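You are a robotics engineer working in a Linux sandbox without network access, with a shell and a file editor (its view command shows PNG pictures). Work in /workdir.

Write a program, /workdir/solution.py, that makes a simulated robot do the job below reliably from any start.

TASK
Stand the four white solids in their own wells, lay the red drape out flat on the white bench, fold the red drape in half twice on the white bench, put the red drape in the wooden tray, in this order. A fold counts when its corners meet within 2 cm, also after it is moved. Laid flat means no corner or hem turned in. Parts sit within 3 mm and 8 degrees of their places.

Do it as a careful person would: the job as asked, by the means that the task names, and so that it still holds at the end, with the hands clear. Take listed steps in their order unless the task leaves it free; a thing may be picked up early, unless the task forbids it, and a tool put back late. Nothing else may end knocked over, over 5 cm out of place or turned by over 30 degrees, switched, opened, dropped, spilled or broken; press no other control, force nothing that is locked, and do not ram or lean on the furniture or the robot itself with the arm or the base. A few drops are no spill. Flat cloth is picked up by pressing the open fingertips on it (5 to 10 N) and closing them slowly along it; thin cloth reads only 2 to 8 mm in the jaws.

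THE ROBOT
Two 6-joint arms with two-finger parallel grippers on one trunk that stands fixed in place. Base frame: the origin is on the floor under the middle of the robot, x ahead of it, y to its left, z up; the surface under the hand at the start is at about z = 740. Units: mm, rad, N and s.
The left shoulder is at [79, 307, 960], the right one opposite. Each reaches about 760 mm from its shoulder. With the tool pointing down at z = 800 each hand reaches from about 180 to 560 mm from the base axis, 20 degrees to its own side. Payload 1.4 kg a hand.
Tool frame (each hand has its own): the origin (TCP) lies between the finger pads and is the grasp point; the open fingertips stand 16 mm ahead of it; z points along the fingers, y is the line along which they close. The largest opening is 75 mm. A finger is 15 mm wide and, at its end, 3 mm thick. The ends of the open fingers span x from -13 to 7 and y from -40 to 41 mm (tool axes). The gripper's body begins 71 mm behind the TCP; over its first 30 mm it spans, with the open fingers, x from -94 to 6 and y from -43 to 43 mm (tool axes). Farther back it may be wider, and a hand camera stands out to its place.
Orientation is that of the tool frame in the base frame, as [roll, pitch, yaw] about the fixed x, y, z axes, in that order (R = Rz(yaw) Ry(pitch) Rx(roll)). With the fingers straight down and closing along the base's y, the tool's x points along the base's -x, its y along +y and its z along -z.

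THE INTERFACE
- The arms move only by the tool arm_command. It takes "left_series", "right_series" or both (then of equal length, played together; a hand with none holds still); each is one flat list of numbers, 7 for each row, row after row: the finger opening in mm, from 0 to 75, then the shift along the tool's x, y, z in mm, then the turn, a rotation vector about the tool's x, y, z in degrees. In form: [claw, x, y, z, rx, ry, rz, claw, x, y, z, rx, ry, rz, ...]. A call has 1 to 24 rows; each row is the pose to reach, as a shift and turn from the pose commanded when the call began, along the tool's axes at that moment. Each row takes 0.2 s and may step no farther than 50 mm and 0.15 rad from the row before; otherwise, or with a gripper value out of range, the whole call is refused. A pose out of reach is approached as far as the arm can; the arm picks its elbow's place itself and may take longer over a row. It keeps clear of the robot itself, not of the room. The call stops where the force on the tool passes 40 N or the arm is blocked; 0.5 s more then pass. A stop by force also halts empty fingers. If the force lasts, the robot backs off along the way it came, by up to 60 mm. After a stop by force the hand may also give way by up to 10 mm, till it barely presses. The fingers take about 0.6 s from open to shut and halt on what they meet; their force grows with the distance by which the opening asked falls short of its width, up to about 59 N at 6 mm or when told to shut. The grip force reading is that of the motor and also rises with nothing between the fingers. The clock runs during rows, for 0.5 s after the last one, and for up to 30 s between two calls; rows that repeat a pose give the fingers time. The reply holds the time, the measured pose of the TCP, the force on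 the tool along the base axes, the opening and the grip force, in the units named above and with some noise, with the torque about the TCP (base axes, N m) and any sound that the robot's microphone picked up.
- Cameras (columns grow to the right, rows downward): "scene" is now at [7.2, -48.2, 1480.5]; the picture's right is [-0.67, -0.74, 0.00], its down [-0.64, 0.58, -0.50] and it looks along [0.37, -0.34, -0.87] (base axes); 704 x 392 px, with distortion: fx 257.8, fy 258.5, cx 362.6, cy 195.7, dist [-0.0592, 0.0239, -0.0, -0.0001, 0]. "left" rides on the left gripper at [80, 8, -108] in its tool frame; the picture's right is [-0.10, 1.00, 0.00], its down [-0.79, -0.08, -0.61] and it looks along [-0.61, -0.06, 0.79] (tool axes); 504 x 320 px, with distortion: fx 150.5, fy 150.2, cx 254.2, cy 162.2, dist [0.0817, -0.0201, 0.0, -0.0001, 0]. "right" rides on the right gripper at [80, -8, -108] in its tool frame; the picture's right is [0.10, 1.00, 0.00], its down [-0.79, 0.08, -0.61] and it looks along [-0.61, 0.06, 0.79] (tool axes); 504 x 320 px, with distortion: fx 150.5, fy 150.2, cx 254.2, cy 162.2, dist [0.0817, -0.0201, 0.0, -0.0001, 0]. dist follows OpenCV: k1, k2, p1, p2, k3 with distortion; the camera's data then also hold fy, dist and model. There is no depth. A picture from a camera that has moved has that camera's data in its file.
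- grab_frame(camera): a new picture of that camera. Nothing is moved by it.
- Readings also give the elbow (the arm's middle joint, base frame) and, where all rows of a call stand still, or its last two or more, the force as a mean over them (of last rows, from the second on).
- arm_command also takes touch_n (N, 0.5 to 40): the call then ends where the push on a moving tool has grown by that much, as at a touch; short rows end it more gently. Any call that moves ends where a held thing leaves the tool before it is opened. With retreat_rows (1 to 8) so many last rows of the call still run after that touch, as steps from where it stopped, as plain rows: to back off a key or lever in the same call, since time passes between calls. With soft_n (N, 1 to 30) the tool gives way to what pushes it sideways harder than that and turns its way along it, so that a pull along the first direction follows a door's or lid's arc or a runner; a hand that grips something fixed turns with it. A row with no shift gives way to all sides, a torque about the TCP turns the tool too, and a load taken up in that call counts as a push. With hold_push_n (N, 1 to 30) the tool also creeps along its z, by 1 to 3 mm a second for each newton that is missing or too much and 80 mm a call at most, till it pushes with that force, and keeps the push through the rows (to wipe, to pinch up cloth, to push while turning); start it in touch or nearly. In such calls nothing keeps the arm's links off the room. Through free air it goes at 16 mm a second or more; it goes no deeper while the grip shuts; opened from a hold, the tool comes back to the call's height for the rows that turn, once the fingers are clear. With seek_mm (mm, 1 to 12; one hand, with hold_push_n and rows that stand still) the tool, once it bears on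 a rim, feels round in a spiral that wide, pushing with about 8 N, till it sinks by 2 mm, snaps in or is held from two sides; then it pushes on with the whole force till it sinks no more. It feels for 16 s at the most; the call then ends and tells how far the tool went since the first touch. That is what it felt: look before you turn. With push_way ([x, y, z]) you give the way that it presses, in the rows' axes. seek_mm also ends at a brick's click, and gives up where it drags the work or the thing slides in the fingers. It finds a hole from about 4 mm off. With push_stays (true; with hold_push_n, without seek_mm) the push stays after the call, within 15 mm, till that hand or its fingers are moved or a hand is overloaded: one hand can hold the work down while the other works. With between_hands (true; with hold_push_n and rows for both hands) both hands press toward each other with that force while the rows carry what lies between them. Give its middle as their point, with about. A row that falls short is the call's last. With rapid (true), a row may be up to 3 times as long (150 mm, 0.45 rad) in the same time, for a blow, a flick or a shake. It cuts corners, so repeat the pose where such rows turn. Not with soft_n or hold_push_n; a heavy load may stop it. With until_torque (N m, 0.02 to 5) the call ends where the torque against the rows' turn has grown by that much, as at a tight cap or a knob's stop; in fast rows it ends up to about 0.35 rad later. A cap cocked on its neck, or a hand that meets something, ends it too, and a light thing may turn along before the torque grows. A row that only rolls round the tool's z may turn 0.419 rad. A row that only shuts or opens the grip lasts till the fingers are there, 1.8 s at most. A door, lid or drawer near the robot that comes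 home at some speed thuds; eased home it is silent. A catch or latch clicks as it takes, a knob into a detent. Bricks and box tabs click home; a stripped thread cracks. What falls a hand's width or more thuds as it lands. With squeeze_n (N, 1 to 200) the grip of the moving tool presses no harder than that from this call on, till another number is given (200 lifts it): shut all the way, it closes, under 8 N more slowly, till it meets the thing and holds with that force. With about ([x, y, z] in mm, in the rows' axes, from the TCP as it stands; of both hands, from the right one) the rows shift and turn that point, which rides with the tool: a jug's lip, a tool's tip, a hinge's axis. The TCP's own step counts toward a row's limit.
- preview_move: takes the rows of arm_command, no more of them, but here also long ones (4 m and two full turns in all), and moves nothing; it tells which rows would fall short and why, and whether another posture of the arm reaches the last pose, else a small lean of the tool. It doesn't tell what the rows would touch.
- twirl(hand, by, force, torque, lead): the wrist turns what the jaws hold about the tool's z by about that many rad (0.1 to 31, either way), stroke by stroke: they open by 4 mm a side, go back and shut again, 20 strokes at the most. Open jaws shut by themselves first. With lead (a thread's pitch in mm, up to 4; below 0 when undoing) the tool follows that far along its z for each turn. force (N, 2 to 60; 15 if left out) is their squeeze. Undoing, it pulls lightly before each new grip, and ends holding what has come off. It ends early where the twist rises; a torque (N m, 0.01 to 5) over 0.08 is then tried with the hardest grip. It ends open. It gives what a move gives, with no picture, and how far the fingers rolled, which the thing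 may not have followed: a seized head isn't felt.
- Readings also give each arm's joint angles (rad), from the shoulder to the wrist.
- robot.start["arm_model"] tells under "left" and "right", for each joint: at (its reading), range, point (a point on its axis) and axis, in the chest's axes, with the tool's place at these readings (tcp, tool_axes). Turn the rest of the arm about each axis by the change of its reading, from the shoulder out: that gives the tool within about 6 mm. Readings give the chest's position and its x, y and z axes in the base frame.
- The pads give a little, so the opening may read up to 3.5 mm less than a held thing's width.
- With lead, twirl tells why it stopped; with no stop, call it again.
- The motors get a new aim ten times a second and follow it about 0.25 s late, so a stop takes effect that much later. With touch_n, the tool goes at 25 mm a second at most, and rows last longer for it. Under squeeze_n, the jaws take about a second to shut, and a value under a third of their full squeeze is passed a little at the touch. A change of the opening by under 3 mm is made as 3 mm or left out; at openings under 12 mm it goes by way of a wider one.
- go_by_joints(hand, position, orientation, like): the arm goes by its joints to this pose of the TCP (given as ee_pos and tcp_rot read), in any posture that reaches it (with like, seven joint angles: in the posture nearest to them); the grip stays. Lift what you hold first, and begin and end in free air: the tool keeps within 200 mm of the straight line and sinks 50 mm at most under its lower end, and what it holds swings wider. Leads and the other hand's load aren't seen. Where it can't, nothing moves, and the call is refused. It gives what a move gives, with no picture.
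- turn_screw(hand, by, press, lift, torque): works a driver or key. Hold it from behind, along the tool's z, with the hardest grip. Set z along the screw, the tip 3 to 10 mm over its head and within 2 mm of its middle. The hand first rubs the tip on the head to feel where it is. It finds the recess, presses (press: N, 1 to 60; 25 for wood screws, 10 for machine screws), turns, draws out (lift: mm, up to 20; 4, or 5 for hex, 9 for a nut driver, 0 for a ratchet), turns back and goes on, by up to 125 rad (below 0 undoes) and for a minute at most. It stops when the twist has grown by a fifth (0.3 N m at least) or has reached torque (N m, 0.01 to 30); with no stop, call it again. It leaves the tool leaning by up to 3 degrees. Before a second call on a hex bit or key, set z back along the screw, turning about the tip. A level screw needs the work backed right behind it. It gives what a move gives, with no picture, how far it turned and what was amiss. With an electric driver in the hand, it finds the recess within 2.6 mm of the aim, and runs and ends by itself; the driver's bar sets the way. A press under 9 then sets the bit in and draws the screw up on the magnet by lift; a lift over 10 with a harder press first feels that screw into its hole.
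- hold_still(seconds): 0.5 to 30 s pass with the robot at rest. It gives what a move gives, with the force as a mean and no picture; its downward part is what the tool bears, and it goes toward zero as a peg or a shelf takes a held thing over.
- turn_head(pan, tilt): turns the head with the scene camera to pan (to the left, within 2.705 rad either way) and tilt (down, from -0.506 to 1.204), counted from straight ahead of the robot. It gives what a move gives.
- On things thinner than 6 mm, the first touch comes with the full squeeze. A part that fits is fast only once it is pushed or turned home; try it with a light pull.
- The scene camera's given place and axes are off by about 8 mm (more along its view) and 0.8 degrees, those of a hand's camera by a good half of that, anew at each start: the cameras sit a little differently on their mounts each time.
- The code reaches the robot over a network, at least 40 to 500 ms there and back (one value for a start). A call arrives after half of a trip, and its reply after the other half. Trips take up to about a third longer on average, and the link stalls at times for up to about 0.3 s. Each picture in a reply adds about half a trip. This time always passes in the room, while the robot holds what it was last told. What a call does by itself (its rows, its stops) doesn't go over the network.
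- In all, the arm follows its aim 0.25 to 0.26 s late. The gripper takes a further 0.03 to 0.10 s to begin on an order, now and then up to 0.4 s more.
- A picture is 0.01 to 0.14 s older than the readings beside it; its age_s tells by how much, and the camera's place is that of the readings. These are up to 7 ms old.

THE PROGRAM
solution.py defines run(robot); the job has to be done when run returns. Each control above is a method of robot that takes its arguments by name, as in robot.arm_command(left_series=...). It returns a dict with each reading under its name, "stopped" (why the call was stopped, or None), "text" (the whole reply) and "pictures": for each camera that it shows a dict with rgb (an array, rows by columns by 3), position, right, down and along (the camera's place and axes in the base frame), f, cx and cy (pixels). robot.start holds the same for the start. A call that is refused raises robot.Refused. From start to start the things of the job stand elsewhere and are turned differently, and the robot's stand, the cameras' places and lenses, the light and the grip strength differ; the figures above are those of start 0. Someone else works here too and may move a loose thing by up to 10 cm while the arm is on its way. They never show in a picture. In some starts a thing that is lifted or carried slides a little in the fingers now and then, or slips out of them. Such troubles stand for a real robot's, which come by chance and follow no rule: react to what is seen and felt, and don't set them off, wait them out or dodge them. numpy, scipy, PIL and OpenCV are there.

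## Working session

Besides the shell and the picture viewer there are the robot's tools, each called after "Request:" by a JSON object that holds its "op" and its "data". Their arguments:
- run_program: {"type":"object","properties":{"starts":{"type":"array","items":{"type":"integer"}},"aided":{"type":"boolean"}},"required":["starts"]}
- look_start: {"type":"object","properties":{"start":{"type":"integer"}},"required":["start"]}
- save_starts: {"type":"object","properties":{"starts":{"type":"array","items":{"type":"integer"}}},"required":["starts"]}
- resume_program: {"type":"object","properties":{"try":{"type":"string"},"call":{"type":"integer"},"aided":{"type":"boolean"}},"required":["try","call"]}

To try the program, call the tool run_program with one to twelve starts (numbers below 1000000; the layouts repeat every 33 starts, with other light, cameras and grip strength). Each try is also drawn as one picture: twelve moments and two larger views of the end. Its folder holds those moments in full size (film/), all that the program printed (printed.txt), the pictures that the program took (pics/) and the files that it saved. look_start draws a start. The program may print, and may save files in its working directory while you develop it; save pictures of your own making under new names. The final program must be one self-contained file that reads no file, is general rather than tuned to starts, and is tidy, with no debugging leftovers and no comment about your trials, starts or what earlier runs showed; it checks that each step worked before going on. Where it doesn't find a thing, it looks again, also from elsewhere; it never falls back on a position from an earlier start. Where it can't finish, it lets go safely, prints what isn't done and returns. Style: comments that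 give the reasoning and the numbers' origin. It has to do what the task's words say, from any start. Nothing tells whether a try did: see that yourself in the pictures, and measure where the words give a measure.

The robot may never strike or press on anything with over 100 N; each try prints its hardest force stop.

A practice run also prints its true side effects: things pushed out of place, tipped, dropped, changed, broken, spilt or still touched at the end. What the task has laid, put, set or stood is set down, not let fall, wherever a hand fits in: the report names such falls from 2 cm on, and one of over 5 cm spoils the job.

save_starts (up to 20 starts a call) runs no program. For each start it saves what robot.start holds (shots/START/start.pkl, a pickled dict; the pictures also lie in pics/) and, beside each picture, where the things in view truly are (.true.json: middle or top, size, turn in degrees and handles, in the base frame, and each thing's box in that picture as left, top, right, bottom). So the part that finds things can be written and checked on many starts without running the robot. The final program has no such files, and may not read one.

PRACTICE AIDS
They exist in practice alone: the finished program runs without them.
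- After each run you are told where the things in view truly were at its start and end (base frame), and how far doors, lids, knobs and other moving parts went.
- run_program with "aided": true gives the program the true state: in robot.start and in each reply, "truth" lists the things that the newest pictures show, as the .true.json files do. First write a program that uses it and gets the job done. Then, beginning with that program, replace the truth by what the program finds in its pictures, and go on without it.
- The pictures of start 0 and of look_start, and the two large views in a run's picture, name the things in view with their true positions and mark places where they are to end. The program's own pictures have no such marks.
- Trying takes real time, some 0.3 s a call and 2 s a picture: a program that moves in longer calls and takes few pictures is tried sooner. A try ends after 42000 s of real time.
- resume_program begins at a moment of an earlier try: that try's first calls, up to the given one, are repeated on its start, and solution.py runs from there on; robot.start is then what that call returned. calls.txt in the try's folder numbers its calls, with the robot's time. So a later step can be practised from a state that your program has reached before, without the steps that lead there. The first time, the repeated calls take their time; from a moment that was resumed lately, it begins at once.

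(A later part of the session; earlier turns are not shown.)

```bash
cd /workdir && cat src/85_fold.py src/88_stow.py src/90_job.py src/70_see_drape.py
```

```text
# --------------------------------------------------------- folding the drape

HALF = DRAPE / 2
FOLD_HANG = HALF - 22  # how much of each half hangs from a pleat in the middle
FOLD_TILT = np.radians(45)
STRIP = Prism("drape", 4, HALF, 0.1, length=DRAPE)
TURNED_STRIP = Prism("drape", 4, DRAPE, 0.1, length=HALF)
PACKET = Prism("drape", 4, HALF, 0.1)


class MiddlePleat(Pleat):
    """A pleat that both fingers gather alike, so that its ridge forms midway."""

    span, drift = 48.0, 0.0


def middle_pleats(left, right):
    """Pleats at both ends of the line on which the drape is to be folded."""
    along = unit(right - left)
    away = np.cross(UP, along)
    return [MiddlePleat(end + Pleat.margin * way + MiddlePleat.span / 2 * away, away)
            for end, way in ((left, along), (right, -along))]


def side_middles(sheet):
    return sheet.p + np.outer((1, -1), sheet.depths[0] * sheet.R[:, 1])


class Folding:
    """The third step: two folds.

    Each time, both hands pleat the middle line and lift it. The halves fall together by their
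    weight, and are drawn onto the bench as one. The corners are never touched, so they stay flat.
    """

    def __init__(self, hands, site):
        self.cell, self.hands, self.site = hands.cell, hands, site

    def quad(self, yaw):
        return Quad(Outline(self.cell.glance()), yaw)

    def crowding(self, sheet):
        """A cost for the room that a sheet lacks."""
        cell = self.cell
        lacks = [ROOM - room_round(sheet, [cell.holder, cell.tray]), ROOM / 2 - room_round(sheet, [cell.board]),
                 ROOM - cell.edge_gap(sheet.place(sheet.corners)).min(), 205 - sheet.place(sheet.corners)[:, 0].min()]
        return np.square(np.maximum(lacks, 0) / 8).sum()

    def halve(self, quad, goal):
        """Fold the near half of a quad under the far one; goal's x axis points from the fold to the free edge."""
        cell, hands = self.cell, self.hands
        grips = hands.pair(*zip(middle_pleats(*quad.middles[::2])))
        if not grips:
            raise Failed("the middle of the drape is out of reach")
        f = goal.at(at_height(quad.p, BENCH_Z), rz(heading(grips[0].pinch.way))); inframe(cell, f)  # dev
        hands.take(grips, quad.outline)
        show(cell.look(), [], "got"); inframe(cell, f)  # dev
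        span = norm(fingertips(cell.left.goal) - fingertips(cell.right.goal))
        hands.raise_both(120, rest=0)
        hands.carry(hands.abreast(goal, span, (115, FOLD_HANG + 35)), rz(goal.yaw - heading(grips[0].pinch.way)), step=20)
        span = hands.stretch(span + 30)
        cell.stay(cell.arms, 3)
        show(cell.look(), [], "hang"); inframe(cell, goal)  # dev
        hands.carry(hands.abreast(goal, span, (78, FOLD_HANG - 10), (-52, 45), (-82, 20)),
                    turn_matrix(-FOLD_TILT * goal.R[:, 1]), step=16)
        hands.release(-goal.R[:, 0], 24, np.outer((-20, -45), goal.R[:, 0]) + 12 * UP)
        quad = self.quad(goal.yaw)
        show(quad.outline.view, [], "folded"); drape("folded"); inframe(cell, goal); gaps(1 + int(span < HALF), goal.R); keep(cell, site=(self.site.p, self.site.R), yaw=goal.yaw)  # dev
        return quad

    def first(self):
        strips = [STRIP.at([x, self.site.p[1] + y, BENCH_Z], self.site.R)
                  for x, y in itertools.product(range(410, 451, 10), range(-100, 101, 10))]
        self.halve(self.quad(self.site.yaw), min(strips, key=lambda strip: (
            self.crowding(strip) + (strip.p[1] / 200) ** 2 + (strip.p[0] - 420) ** 2 / 900)))

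    def turned_places(self, quad):
        """Where both hands get at the middle of the once folded drape side by side, the best first."""
        def cost(sheet):
            halfway = sheet.at((sheet.p + quad.p) / 2, rz((sheet.yaw + heading(quad.out[0])) / 2))
            return (self.crowding(sheet) + self.crowding(halfway) + (norm(sheet.p - quad.p) / 80) ** 2
                    + ((sheet.yaw - 0.5) / 0.25) ** 2 + (max(0.0, sheet.p[1] - 40) / 70) ** 2)

        places = [TURNED_STRIP.at([x, quad.p[1] + y, BENCH_Z], rz(np.radians(yaw))) for x, y, yaw in itertools.product(
            range(380, 461, 20), range(-120, 121, 20), range(0, 46, 5))]
        for sheet in sorted(places, key=cost)[:200]:
            # It comes to lie a little off its aim.
            if all(self.hands.pair(*zip(middle_pleats(*side_middles(sheet.at(sheet.p + shift, rz(sheet.yaw + 0.1))))))
                   for shift in ([12, -12, 0], [12, 12, 0])):
                yield sheet

    def second(self):
        quad = self.quad(self.site.yaw)
        goal = next(self.turned_places(quad), None)
        if not goal:
            raise Failed("there is no room for the second fold")
        print("   turned", goal.p[:2], round(np.degrees(goal.yaw)), "%.1f" % self.crowding(goal))  # dev
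        self.hands.slide(quad, goal)
        quad = self.quad(goal.yaw)
        show(quad.outline.view, [], "turned"); drape("turned"); gaps(1, goal.R @ rz(-np.pi / 2)); keep(self.cell, site=(self.site.p, self.site.R), yaw=goal.yaw)  # dev
        return self.finish(quad, goal.yaw)

    def finish(self, quad, yaw):
        yaw = max(yaw, 0.6)  # the new fold is to face the tray as far as the arms allow
        self.halve(quad, PACKET.at(at_height(quad.p + 50 * level(yaw), BENCH_Z), rz(yaw)))
        return -level(yaw)
# --------------------------------------------------------- stowing the drape

EDGE_BITE = 34.0  # from the packet's edge to the inner finger
OVER_RIM = 65.0  # held so high, the drooping ends of the packet's edge clear the tray's 28 mm rim


class Stowing:
    """The last step: the packet is drawn over the tray's rim by a folded edge; hung up, it would collapse."""

    def __init__(self, hands, spine):
        self.cell, self.hands, self.spine = hands.cell, hands, spine

    def way(self, grip, tray):
        """The best way for a grip into the tray: its cost, the fingertips' points and the turn."""
        ways, start, out = [], grip.pinch.inner, -grip.pinch.way
        for axis in (level(tray.yaw + k * np.pi / 2) for k in range(4)):
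            end, turn = at_height(tray.p + 72 * axis, BENCH_Z), wrap(heading(axis) - heading(out))
            # The packet trails the hand, so the way bends early and ends along the tray's axis.
            bend = end - 0.55 * norm(end - start) * axis
            points = [(1 - t) ** 2 * start + 2 * t * (1 - t) * bend + t ** 2 * end for t in np.linspace(0, 1, 13)]
            strain = max(0.15 - grip.arm.leeway(points[i] + 30 * UP, rz(turn * i / 12) @ tool_turn(grip.yaw, lean))
                         for i, lean in ((9, 0.0), (12, 0.0)))
            ways.append((abs(turn) + norm(bend - start) / 100 - 0.0045 * norm(end - start) + 10 * max(0, strain),
                         points, turn))
        return min(ways, key=first)

    def run(self):
        cell, hands = self.cell, self.hands
        for _ in range(4):
            view = cell.glance()
            quad = Quad(Outline(view), heading(self.spine))
            beyond = abs((quad.corners - cell.tray.p) @ cell.tray.R)[:, :2].max()
            show(view, [cell.tray], "stow"); drape("stow"); gaps(3, rz(heading(-self.spine))); print("   beyond %.0f" % beyond); keep(cell)  # dev
            if beyond < 132:
                return
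            # Only the last fold wraps all four layers.
            pinch = Pinch(quad.middles[3] - EDGE_BITE * quad.out[3], -quad.out[3])
            grips = [grip for arm in cell.arms for grip in hands.grips(arm, [pinch])[:1]]

            def best(tray):
                return min(((self.way(grip, tray)[0] - grip.merit, grip) for grip in grips), key=first)

            def suits(tray):
                return sample(view.open, view.project(tray.place(0.9 * tray.corners))).all() and best(tray)[0] < 0.8

            goal = grips and nearest_place(cell, cell.tray, 330, suits)
            if not goal:
                raise Failed("no hand can draw the drape into the tray")
            if goal is not cell.tray and beyond > 200:
                cell.shift(cell.tray, goal)
            cost, grip = best(cell.tray)
            hands.take([grip], quad.outline)
            cell.refind(cell.tray, cell.look())
            gaps(3, rz(heading(-self.spine)))  # dev
            _, points, turn = self.way(grip, cell.tray)
            print("   stow %.2f" % cost, grip.arm.hand, "turn %.0f" % np.degrees(turn), "by spine %.1f" % (-grip.pinch.way @ self.spine))  # dev
            heights = [min(OVER_RIM, 18 + norm(p - points[-1])) for p in points]
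            hands.carry({grip.arm: [p + z * UP for p, z in zip(points, heights)]}, rz(turn), step=14)
            cell.settle([grip.arm])
            cell.look(); gaps(3, rz(turn + heading(-self.spine)))  # dev
            hands.release(-rz(turn) @ grip.pinch.way, 42)
            self.spine = rz(turn) @ self.spine
        raise Failed("the drape would not lie within the tray")
# -------------------------------------------------------------------- the job

STEPS = ["stand the solids in their wells", "lay the drape out flat", "fold the drape twice",
         "put the drape in the tray"]
ATTEMPTS = 3


class Job:
    """The steps in their order, each begun again when it goes wrong."""

    def __init__(self, robot):
        self.cell = Cell(robot)
        self.hands = Hands(self.cell)
        self.seating, self.spreading = Seating(self.cell), Spreading(self.hands)
        self.done = 0  # how many of the steps

    def persist(self, step):
        """Run a step, and again as long as it fails before it has disturbed the drape."""
        for _ in range(3):
            try:
                return step()
            except Moved as trouble:
                print(f"Looking again: {trouble}.")
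                self.hands.give_up(self.spreading.site)
        raise Failed("the drape could not be gripped")

    def drape(self):
        for _ in range(ATTEMPTS):
            self.done = 1
            self.spreading.run()
            try:
                self.done, folding = 2, Folding(self.hands, self.spreading.site)
                self.persist(folding.first)
                stowing = Stowing(self.hands, self.persist(folding.second))
                self.done = 3
                self.persist(stowing.run)
                self.done = 4
                return
            except Failed as trouble:
                print(f"Laying the drape out again: {trouble}.")
                self.hands.give_up(self.spreading.site)
        raise Failed("the drape did not come out right in any attempt")

    def work(self):
        self.cell.survey()
        self.seating.run()
        print("SEATED call", SPY[0].calls, "real %.0f" % (time.time() - T0)); keep(self.cell)  # dev
        self.drape()

    def free_hands(self):
        """After a step has been given up: let go of what is still held, and stand clear."""
        if any(arm.claw == 0 for arm in self.cell.arms):
            self.hands.give_up(self.spreading.site)
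        self.cell.park(self.cell.arms)

    def put_back(self, thing):
        """Slide the tray or the holder back to where it stood."""
        cell, home = self.cell, self.cell.homes.get(thing and thing.name)
        if home:
            cell.glance()
            if norm(thing.p - home.p) > 30 or abs(wrap(thing.yaw - home.yaw)) > 0.3:
                cell.shift(thing, home)
                if thing is cell.holder and self.done:
                    self.seating.finish()

    def run(self):
        cell = self.cell
        for part in (self.work, self.free_hands, lambda: self.put_back(cell.tray),
                     lambda: self.put_back(cell.holder), self.free_hands):
            try:
                part()
            except (Failed, cell.robot.Refused) as trouble:
                print(f"Giving this up: {trouble}.")
                print(traceback.format_exc())  # dev
        print("Not done: " + "; ".join(STEPS[self.done:]) + "." if self.done < len(STEPS) else "All steps are done.")


def run(robot):
    Job(robot).run()
# ---------------------------------------------------------- seeing the drape

CLOTH_Z = BENCH_Z + 1.5
OUTLINE_STEP = 2.0
ZOOM = 3  # outlines are traced in a picture enlarged so many times


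def cloth_mask(view):
    """The drape in the enlarged picture, cut where its colour is half blended with the ground's."""
    # This mix of the colours is near zero for white, grey, wood and blue alike.
    redness = view.colour @ np.float32([1, -2, 1])
    core = cv2.morphologyEx(np.uint8(view.red & (redness > 0.05)), cv2.MORPH_OPEN, disc(1))
    share = redness / np.maximum(cv2.dilate(cv2.blur(redness, (3, 3)), disc(2)), 0.05)
    share = np.maximum(share * cv2.dilate(core, disc(2)), cv2.erode(core, disc(1)))
    return np.uint8(cv2.resize(share, None, fx=ZOOM, fy=ZOOM, interpolation=cv2.INTER_LINEAR) > 0.5)


def fit_line(points):
    """A point on the best line, its direction from the first point on, and the scatter about it."""
    middle = points.mean(0)
    _, spread, axes = np.linalg.svd(points - middle, full_matrices=False)
    return middle, axes[0] * np.sign(axes[0] @ (points[-1] - points[0])), spread[1] / len(points) ** 0.5


def crossing(one, other):
    """Where two fitted lines meet."""
    return one[0] + one[1] * np.linalg.lstsq(np.array([one[1], -other[1]]).T, other[0] - one[0], rcond=None)[0][0]


class Tip:
    """A place where an outline juts out, with the two edges that lead away from it."""

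    def __init__(self, outline, index):
        self.index = index
        runs = [outline.run(index, way * DRAPE) for way in (1, -1)]
        # The picture's blur rounds off the first few millimetres.
        lines = [fit_line(run[3:22]) for run in runs]
        _, self.hems, scatters = zip(*lines)
        self.angle = np.arccos(np.clip(np.dot(*self.hems), -1, 1))
        self.bluntness = norm(crossing(*lines) - runs[0][0])
        self.p = crossing(*lines) if self.bluntness < 7 else runs[0][0]
        self.scatter = max(scatters)
        self.lengths = [self.smooth_length(run) for run in runs]
        inside = self.p + np.mgrid[8:41:4, 8:41:4].reshape(2, -1).T @ np.array(self.hems)
        self.roughness = np.log(sample(outline.view.grey, outline.view.project(inside)) + 0.02).std()
        doubts = [(self.angle - np.pi / 2) / 0.2, self.bluntness / 10, self.scatter / 1.0, self.roughness / 0.1,
                  60 / sum(self.lengths)]
        self.cornerness = 1 / (1 + np.square(doubts).sum() ** 2)

    @staticmethod
    def smooth_length(run):
        """How far an edge goes on without a kink."""
        ways = unit(run[10:] - run[3:-7])
        kinks = np.append((ways[7:] * ways[:-7]).sum(1) < np.cos(0.4), True)
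        return (kinks.argmax() + 12) * OUTLINE_STEP


class Outline:
    """The drape's outline in a view, as points on the bench, anticlockwise."""

    def __init__(self, view):
        self.view = view
        contours = cv2.findContours(cloth_mask(view), cv2.RETR_EXTERNAL, cv2.CHAIN_APPROX_NONE)[0]
        contour = max(contours, key=cv2.contourArea, default=())
        if len(contour) < 60 * ZOOM:
            raise Failed("the drape is not to be seen")
        points = view.on_plane((contour[:, 0] + 0.5) / ZOOM - 0.5, CLOTH_Z)
        points = np.clip(np.mean([np.roll(points, k, 0) for k in range(-2, 3)], 0), -1200, 1200)
        area = cv2.contourArea(np.float32(points[:, :2]), oriented=True)
        points, self.area = points[::1 if area > 0 else -1], abs(area)
        way = np.cumsum(norm(points - np.roll(points, 1, 0)))
        stops = np.arange(0, way[-1], OUTLINE_STEP)
        self.points = np.array([np.interp(stops, way, k, period=way[-1]) for k in points.T]).T

    def run(self, index, length):
        """The points from index on for so many mm, clockwise if that is below zero."""
        steps = np.sign(length) * np.arange(abs(length) / OUTLINE_STEP)
        return self.points[(index + steps.astype(int)) % len(self.points)]

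    def tips(self):
        ahead, behind = (unit(np.roll(self.points, k, 0) - self.points) for k in (-9, 9))
        turn = np.arctan2(np.cross(ahead, behind)[:, 2], -(ahead * behind).sum(1))
        sharpest = turn >= np.max([np.roll(turn, k) for k in range(-9, 10)], 0)
        seen = sample(cv2.erode(self.view.open, disc(2)), self.view.project(self.points)) > 0
        return [Tip(self, i) for i in np.flatnonzero(sharpest & seen & (turn > 0.45))]

    def lack(self, place):
        """How far a place lies outside the outline."""
        return -cv2.pointPolygonTest(np.float32(self.points[:, :2]), tuple(place[:2]), True)

    def agreement(self, view, place):
        """How well another view agrees on the cloth round a place: its overlap over the union."""
        spots = at_height(place, CLOTH_Z) + np.mgrid[-90:91:6, -90:91:6, 0:1].reshape(3, -1).T
        (was_red, was_bare), (is_red, is_bare) = (sample(np.dstack([v.red & v.open, v.bench]), v.project(spots)).T
                                                  for v in (self.view, view))
        overlap = (was_red & is_red).sum() + 1
        return overlap / (overlap + (was_red & is_bare | was_bare & is_red).sum())


class Quad:
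    """Four corners fitted to an outline, anticlockwise from the far left one as seen along yaw."""

    def __init__(self, outline, yaw):
        self.outline = outline
        box = cv2.boxPoints(cv2.minAreaRect(np.float32(outline.points[:, :2])))
        ways = sorted(box - box.mean(0), key=lambda way: (heading(way) - yaw) % (2 * np.pi))
        # Each corner is the point that lies farthest out between the box's two sides there.
        ends = [(outline.points[:, :2] @ (unit(way - ways[i - 1]) + unit(way - ways[i - 3]))).argmax()
                for i, way in enumerate(ways)]
        runs = [outline.run(a, max(30, (b - a) % len(outline.points)) * OUTLINE_STEP)
                for a, b in zip(ends, np.roll(ends, -1))]
        self.corners = np.array([crossing(fit_line(runs[i - 1][-60:-8]), fit_line(runs[i][8:60])) for i in range(4)])
        sides = np.roll(self.corners, -1, 0) - self.corners
        self.p, self.lengths, self.out = self.corners.mean(0), norm(sides), np.cross(unit(sides), UP)
        self.middles = self.corners + sides / 2
        self.blunt = cdist(self.corners, outline.points).min(1)
        self.waves = np.array([abs((run[8:-8] - corner) @ out).max()
                               for run, corner, out in zip(runs, self.corners, self.out)])
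        print("   quad", self.p[:2], "len", self.lengths, "blunt", self.blunt, "waves", self.waves, "area %.3f" % (outline.area / DRAPE ** 2))  # dev
```

```bash
cd /workdir && cat src/00_head.py src/65_room.py src/x_dev.py src/x_full.py src/x_job.py src/x_run.py
```

```text
"""Seat four solids in their wells, then spread, fold and stow a drape."""
import copy
import itertools
import re

import cv2
import numpy as np
from scipy.optimize import least_squares
from scipy.spatial.distance import cdist
from scipy.spatial.transform import Rotation

BENCH_Z = 740.0
UP = np.array([0.0, 0.0, 1.0])


class Failed(Exception):
    """A step could not be done; the text says why."""


class Stopped(Failed):
    """A move ended before its last row."""


class Moved(Failed):
    """A thing is not where it was seen, or was not gripped; nothing is spoilt yet."""


def rx(a):
    c, s = np.cos(a), np.sin(a)
    return np.array([[1, 0, 0], [0, c, -s], [0, s, c]])


def ry(a):
    c, s = np.cos(a), np.sin(a)
    return np.array([[c, 0, s], [0, 1, 0], [-s, 0, c]])


def rz(a):
    c, s = np.cos(a), np.sin(a)
    return np.array([[c, -s, 0], [s, c, 0], [0, 0, 1]])


def turn_matrix(vector):
    return cv2.Rodrigues(np.asarray(vector, float))[0]


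def turn_vector(matrix):
    return cv2.Rodrigues(np.asarray(matrix, float))[0].ravel()


def norm(v):
    return np.linalg.norm(v, axis=-1)


def unit(v):
    v = np.asarray(v, float)
    return v / np.maximum(norm(v), 1e-9)[..., None]


def heading(v):
    return np.arctan2(v[1], v[0])


def level(angle):
    """The level unit vector with that heading."""
    return np.array([np.cos(angle), np.sin(angle), 0.0])


def wrap(angle, period=2 * np.pi):
    return (angle + period / 2) % period - period / 2


def at_height(p, z):
    return np.array([p[0], p[1], z], float)


def first(items):
    return items[0]
# ---------------------------------------------------------------- making room

DRAPE = 395.0  # the side of the square drape
SHEET = Prism("drape", 4, DRAPE, 0.1)
LAY_REACH = 740.0    # from a shoulder to a corner over which the hand can still hold the drape up
NEAREST_X = 214.0    # nearer than this, the robot's beam keeps an upright hand from the hem
ROOM = 30.0          # wanted round the flat drape, which lands within 20 mm of its aim
FINGER_ROOM = 45.0   # wanted beside an edge that is to be pinched


def pinched(margin, ample):
    """A cost that is zero for an ample margin, 1 for none and infinite for less."""
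    return np.inf if margin < 0 else max(0.0, 1 - margin / ample) ** 2


def site_cost(cell, site):
    """How bad a place is for the flat drape; its x axis is the way in which the drape is drawn out."""
    corners = site.place(site.corners[:4])
    reaches = norm((corners - np.repeat([cell.left.shoulder, cell.right.shoulder], 2, 0))[:, :2])
    cost = 2 * pinched(LAY_REACH - reaches.max(), 110) + pinched(corners[:, 0].min() - NEAREST_X, 25)
    if cost == np.inf:
        return cost
    beside_holder = room_round(site, [cell.holder]) - ROOM / 2
    # The tray is easy to shift; the filled holder is left alone if at all possible.
    return (cost + pinched(cell.edge_gap(corners).min() - 8, ROOM) + pinched(cell.wall_gap(corners, 0) - 40, ROOM)
            + pinched(room_round(site, [cell.board]) - 8, ROOM) + 1.5 * site.yaw ** 2
            + min(pinched(beside_holder, 40), 1.5 + abs(beside_holder) / 25)
            + max(0.0, FINGER_ROOM - room_round(site, [cell.tray])) / 300)


def free_places(cell, thing, within):
    """The poses on the bench to which the holder or the tray can slide straight, the nearest first."""
    steps = np.arange(-15, 16) * within / 15
    turns = (0.0, wrap(cell.bench.yaw - thing.yaw, np.pi / 2))[:1 + (thing is cell.tray)]
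    others = cell.neighbours(thing)
    least = min(8.0, room_round(thing, others) - 1)
    for x, y, turn in sorted(itertools.product(steps, steps, turns), key=lambda m: np.hypot(*m[:2]) + 150 * abs(m[2])):
        way = [thing.at(thing.p + [t * x, t * y, 0], rz(t * turn) @ thing.R) for t in (1, 0.75, 0.5, 0.25)]
        corners = way[0].place(thing.corners)
        if (cell.edge_gap(corners).min() > -thing.across / 9 and cell.wall_gap(corners, 0) > 20
                and all(room_round(pose, others) > least for pose in way)):
            yield way[0]


def nearest_place(cell, thing, within, suits):
    """The nearest free place that suits and to which a hand can bring the thing, or None."""
    if suits(thing):
        return thing
    tried = []
    for goal in free_places(cell, thing, within):
        if all(norm(goal.p - p) > within / 8 for p in tried) and suits(goal):
            if cell.shift_plan(thing, goal)[0] > 0:
                return goal
            tried.append(goal.p)
            if len(tried) == 6:
                break
    return None


def plan_site(cell):
    """Where to lay the drape out, and where the holder and the tray must stand for that."""
    sites = [SHEET.at([x, y, BENCH_Z], rz(np.radians(yaw)))
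             for x, y, yaw in itertools.product(range(390, 521, 10), range(-450, 451, 10), range(-30, 31, 5))]
    tried = []
    for cost, site in sorted(((site_cost(cell, site), site) for site in sites), key=first):
        if cost == np.inf:
            break
        if all(norm(site.p - p) > 15 for p in tried):
            tried.append(site.p)
            goals = {thing: nearest_place(cell, thing, within, lambda goal: room_round(goal, [site]) > least(goal))
                     for thing, within, least in ((cell.holder, 180, lambda goal: ROOM / (1 + (goal is cell.holder))),
                                                  (cell.tray, 260, lambda goal: FINGER_ROOM))}
            if all(goals.values()):
                print("site", site.p[:2], round(np.degrees(site.yaw)), "%.2f" % cost, len(tried), [(goal.p - thing.p)[:2] for thing, goal in goals.items()])  # dev
                return site, goals
    raise Failed("there is no room to lay the drape out")


def clear_site(cell, site):
    """The site if it is still free, else a new one, with the holder and the tray shifted off it."""
    if site and room_round(site, [cell.holder, cell.tray]) > 5:
        return site
    site, goals = plan_site(cell)
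    for thing, goal in goals.items():
        cell.shift(thing, goal)
    return site
import os, pickle, time, traceback
np.set_printoptions(precision=1, suppress=True, linewidth=170)
T0, LIMIT = time.time(), 3300
_log = open("log.txt", "w")
_texts = open("texts.txt", "w")
def print(*a):
    _log.write(" ".join(map(str, a)).replace(".0,", ",").replace(".0]", "]") + "\n"); _log.flush()
TRUTH, SPY = {}, []
START = int(os.getcwd().split("start")[-1].split("_")[0]) if "start" in os.getcwd() else -1
def show(view, things, tag, points=(), scale=2):
    im = cv2.resize(np.clip(view.colour[..., ::-1] * 215, 0, 255).astype(np.uint8), None, fx=scale, fy=scale, interpolation=cv2.INTER_CUBIC)
    sets = [t.place(t.edges(view.p)[0]) for t in things if t] + [np.reshape(p, (-1, 3)) for p in points]
    for P, col in zip(sets, itertools.cycle([(0, 255, 0), (255, 0, 0), (0, 255, 255), (255, 0, 255), (255, 255, 0)])):
        for u in view.project(P):
            if abs(u).max() < 5000: cv2.circle(im, tuple(int(round(16 * ((x + .5) * scale - .5))) for x in u), 16 if len(P) > 8 else 40, col, -1, cv2.LINE_AA, 4)
    name = "dbg_%03d_%s" % (SPY[0].calls, tag); cv2.imwrite(name + ".jpg", im)
    v = copy.copy(view); v.evidence = {}; v.colour = v.colour.astype(np.float16); v.grey = None
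    pickle.dump(dict(view={k: x for k, x in v.__dict__.items() if k != "camera"}, things=[(t.name, t.p, t.R) for t in things if t], points=points, truth=dict(TRUTH)), open(name + ".pkl", "wb"))
def miss(solid):
    t = next((t for n, t in TRUTH.items() if n.endswith(solid.name) and "centre" in t), None)
    return t and "vs truth %s tilt %.0f/%d" % (solid.p - t["centre"], np.degrees(np.arccos(min(1, solid.R[2, 2]))), t["tilt"])
class Spy:
    """Counts calls and keeps the truth."""
    def __init__(self, robot):
        self._r = robot; self.start = robot.start; self.Refused = robot.Refused; self.calls = 0; self.truth = TRUTH; SPY.append(self); self._see(robot.start)
    def _see(self, r):
        self.truth.update({t["name"]: t for t in r.get("truth") or []})
    def __getattr__(self, name):
        f = getattr(self._r, name)
        def call(**kw):
            if time.time() - T0 > LIMIT: raise TimeoutError("dev limit")
            self.calls += 1; r = f(**kw); self._see(r)
            _texts.write("%d %s %r\n" % (self.calls, name, {k: v for k, v in r.items() if k in ("text", "stopped")})); _texts.flush()
            return r
        return call
def run(robot):
    try: main(Spy(robot))
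    except Exception: print(traceback.format_exc())
    print("real %.0f" % (time.time() - T0))
def drape(tag=""):
    d = TRUTH.get("red drape")
    if d: print("DRAPE", tag, d["own_corners"], "open", d["lies_open"], "top", d["top_z"], "call", SPY[0].calls, "real %.0f" % (time.time() - T0))
def keep(cell, **more):
    g = cell.first_glance, cell.robot, cell.reply; cell.first_glance = cell.robot = cell.reply = None
    def plain(o):
        if isinstance(o, (Arm, Camera, Prism)): return {k: v for k, v in o.__dict__.items() if k != "arm"}
    pickle.dump(dict(arms=[plain(a) for a in cell.arms], cams=[plain(c) for c in cell.cameras.values()], things={k: plain(getattr(cell, k)) for k in ("holder", "tray", "board", "bench")},
                     solids={k: (s.p, s.R) for k, s in cell.solids.items()}, seated=cell.seated, homes={k: (s.p, s.R) for k, s in cell.homes.items()}, more=more), open("keep_%03d.pkl" % SPY[0].calls, "wb"))
    cell.first_glance, cell.robot, cell.reply = g
def restore(robot, run, call):
    d = pickle.load(open("/workdir/runs/%s/keep_%03d.pkl" % (run, call), "rb")); robot.calls = call
    robot.start = dict(pickle.load(open("/workdir/shots/0/start.pkl", "rb")), **{k: v for k, v in robot.start.items() if k != "pictures"})
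    c = Cell(robot)
    for o, s in zip(c.arms + list(c.cameras.values()), d["arms"] + d["cams"]): o.__dict__.update(s)
    for k, s in d["things"].items(): o = copy.copy(HOLDER); o.__dict__.update(s); setattr(c, k, o)
    shapes = {s.name: s for s in SOLIDS + [HOLDER, TRAY]}
    c.solids = {k: shapes[k].at(*v) for k, v in d["solids"].items()}; c.homes = {k: shapes[k].at(*v) for k, v in d["homes"].items()}; c.seated = d["seated"]
    return c, d["more"]
def own(): return np.array(TRUTH["red drape"]["own_corners"], float) * [1, 1, 0] + BENCH_Z * UP
def variant():
    v = open("/tmp/variants").read().split("\n"); open("/tmp/variants", "w").write("\n".join(v[1:])); print("VARIANT", v[0]); return eval("dict(%s)" % v[0])
def tips(cell): print("     tips", *[fingertips(a.pose) for a in cell.arms if a.claw == 0], [a.width for a in cell.arms if a.claw == 0])
def is_corner(p): return "red drape" in TRUTH and "".join(str(i) for i, d in enumerate(norm(own() - p)) if d < 25)
def gaps(n, R):
    """Where the corners lie from the lowest one, in axes R (x toward the free hems)."""
    if "red drape" not in TRUTH: return
    o = np.array(TRUTH["red drape"]["own_corners"], float) @ R
    if n == 1:
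        o = o[np.argsort(-o[:, 1])]; pairs = [p[np.argsort(p[:, 2])] for p in (o[:2], o[2:])]
        print("GAPS1", *[(p[1] - p[0]).round() for p in pairs], "worst %.0f" % max(norm(p[1] - p[0]) for p in pairs))
    else:
        o = o[np.argsort(o[:, 2])]; print("GAPS%d" % n, *(o[1:] - o[0]).round(), "worst %.0f xy %.0f" % (cdist(o, o).max(), cdist(o[:, :2], o[:, :2]).max()))
def inframe(cell, f):
    if "red drape" in TRUTH: print("   FRAME corners", *((np.array(TRUTH["red drape"]["own_corners"]) - f.p) @ f.R).round(), "tips", *[((fingertips(a.pose) - f.p) @ f.R).round() for a in cell.arms if a.claw == 0])


def main(robot):
    globals().update(ATTEMPTS=1, ROUNDS=14)
    job = Job(robot)
    try: job.run()
    finally: print("DONE", job.done, "calls", robot.calls)


def main(robot):
    v = variant(); globals().update(v.get("g", {}))
    c, more = restore(robot, v["run"], v["call"])
    job = Job.__new__(Job); job.cell = c; job.hands = Hands(c); job.spreading = Spreading(job.hands); job.spreading.site = SHEET.at(*more["site"])
    if "site" in v: job.spreading.site.p[:2] = v["site"]
    f = Folding(job.hands, job.spreading.site)
    if "s" in v["do"]: job.spreading.run()
    if "1" in v["do"]: job.persist(f.first)
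    if "2" in v["do"]: spine = job.persist(f.second)
    if "t" in v["do"]: job.persist(Stowing(job.hands, spine).run)


def main(robot):
    v = variant(); globals().update(v.get("g", {}))
    c, more = restore(robot, v["run"], v["call"])
    hands = Hands(c); f = Folding(hands, SHEET.at(*more["site"]))
    quad = f.quad(0.0)
    MiddlePleat.span = v.get("span", 72)
    frame = SHEET.at(own().mean(0), np.eye(3)); inframe(c, frame)
    for n, off in enumerate(v["offs"]):
        left, right = quad.middles[::2]; along = unit(right - left); away = np.cross(UP, along)
        pleats = [MiddlePleat(end + Pleat.margin * way + (MiddlePleat.span / 2 + off) * away, away) for end, way in ((left, along), (right, -along))]
        grips = hands.pair(*zip(pleats))
        if not n: hands.approach(grips, quad.outline)
        hands.press(grips, v.get("force", PRESS))
        o0, t0 = own(), [fingertips(a.pose) for a in c.arms]
        print("OFF", off, "torque", *[c.reply[a.hand + "_wrist_torque"] for a in c.arms])
        c.play({g.arm: g.arm.line(*g.pose(shut=True), rows=v.get("rows", 10)) for g in grips}, push=-v.get("force", PRESS) * UP, claw=0.0)
        for a in c.arms: show(c.look(a), [], "shut")
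        o1, t1 = own(), [fingertips(a.pose) for a in c.arms]
        for k, (near, far) in enumerate(((0, 1), (3, 2))):
            print("   ", c.arms[k].hand, "before near %.0f far %.0f  after near %.0f far %.0f  hand moved %.0f width %.1f" % (
                t0[k][0] - o0[near][0], o0[far][0] - t0[k][0], t1[k][0] - o1[near][0], o1[far][0] - t1[k][0], t1[k][0] - t0[k][0], c.arms[k].width), "top", TRUTH["red drape"]["top_z"])
        if n + 1 == len(v["offs"]):
            c.play({g.arm: g.arm.line(*g.pose(90, shut=True), 20) for g in grips})
            inframe(c, frame)
            for a in c.arms: show(c.look(a), [], "shut")
            break
        c.play({g.arm: g.arm.line(*g.pose(), rows=8) for g in grips}, push=-5 * UP, claw=MiddlePleat.span)
        c.play({g.arm: g.arm.line(*g.pose(30), 15) for g in grips})
        inframe(c, frame)
```

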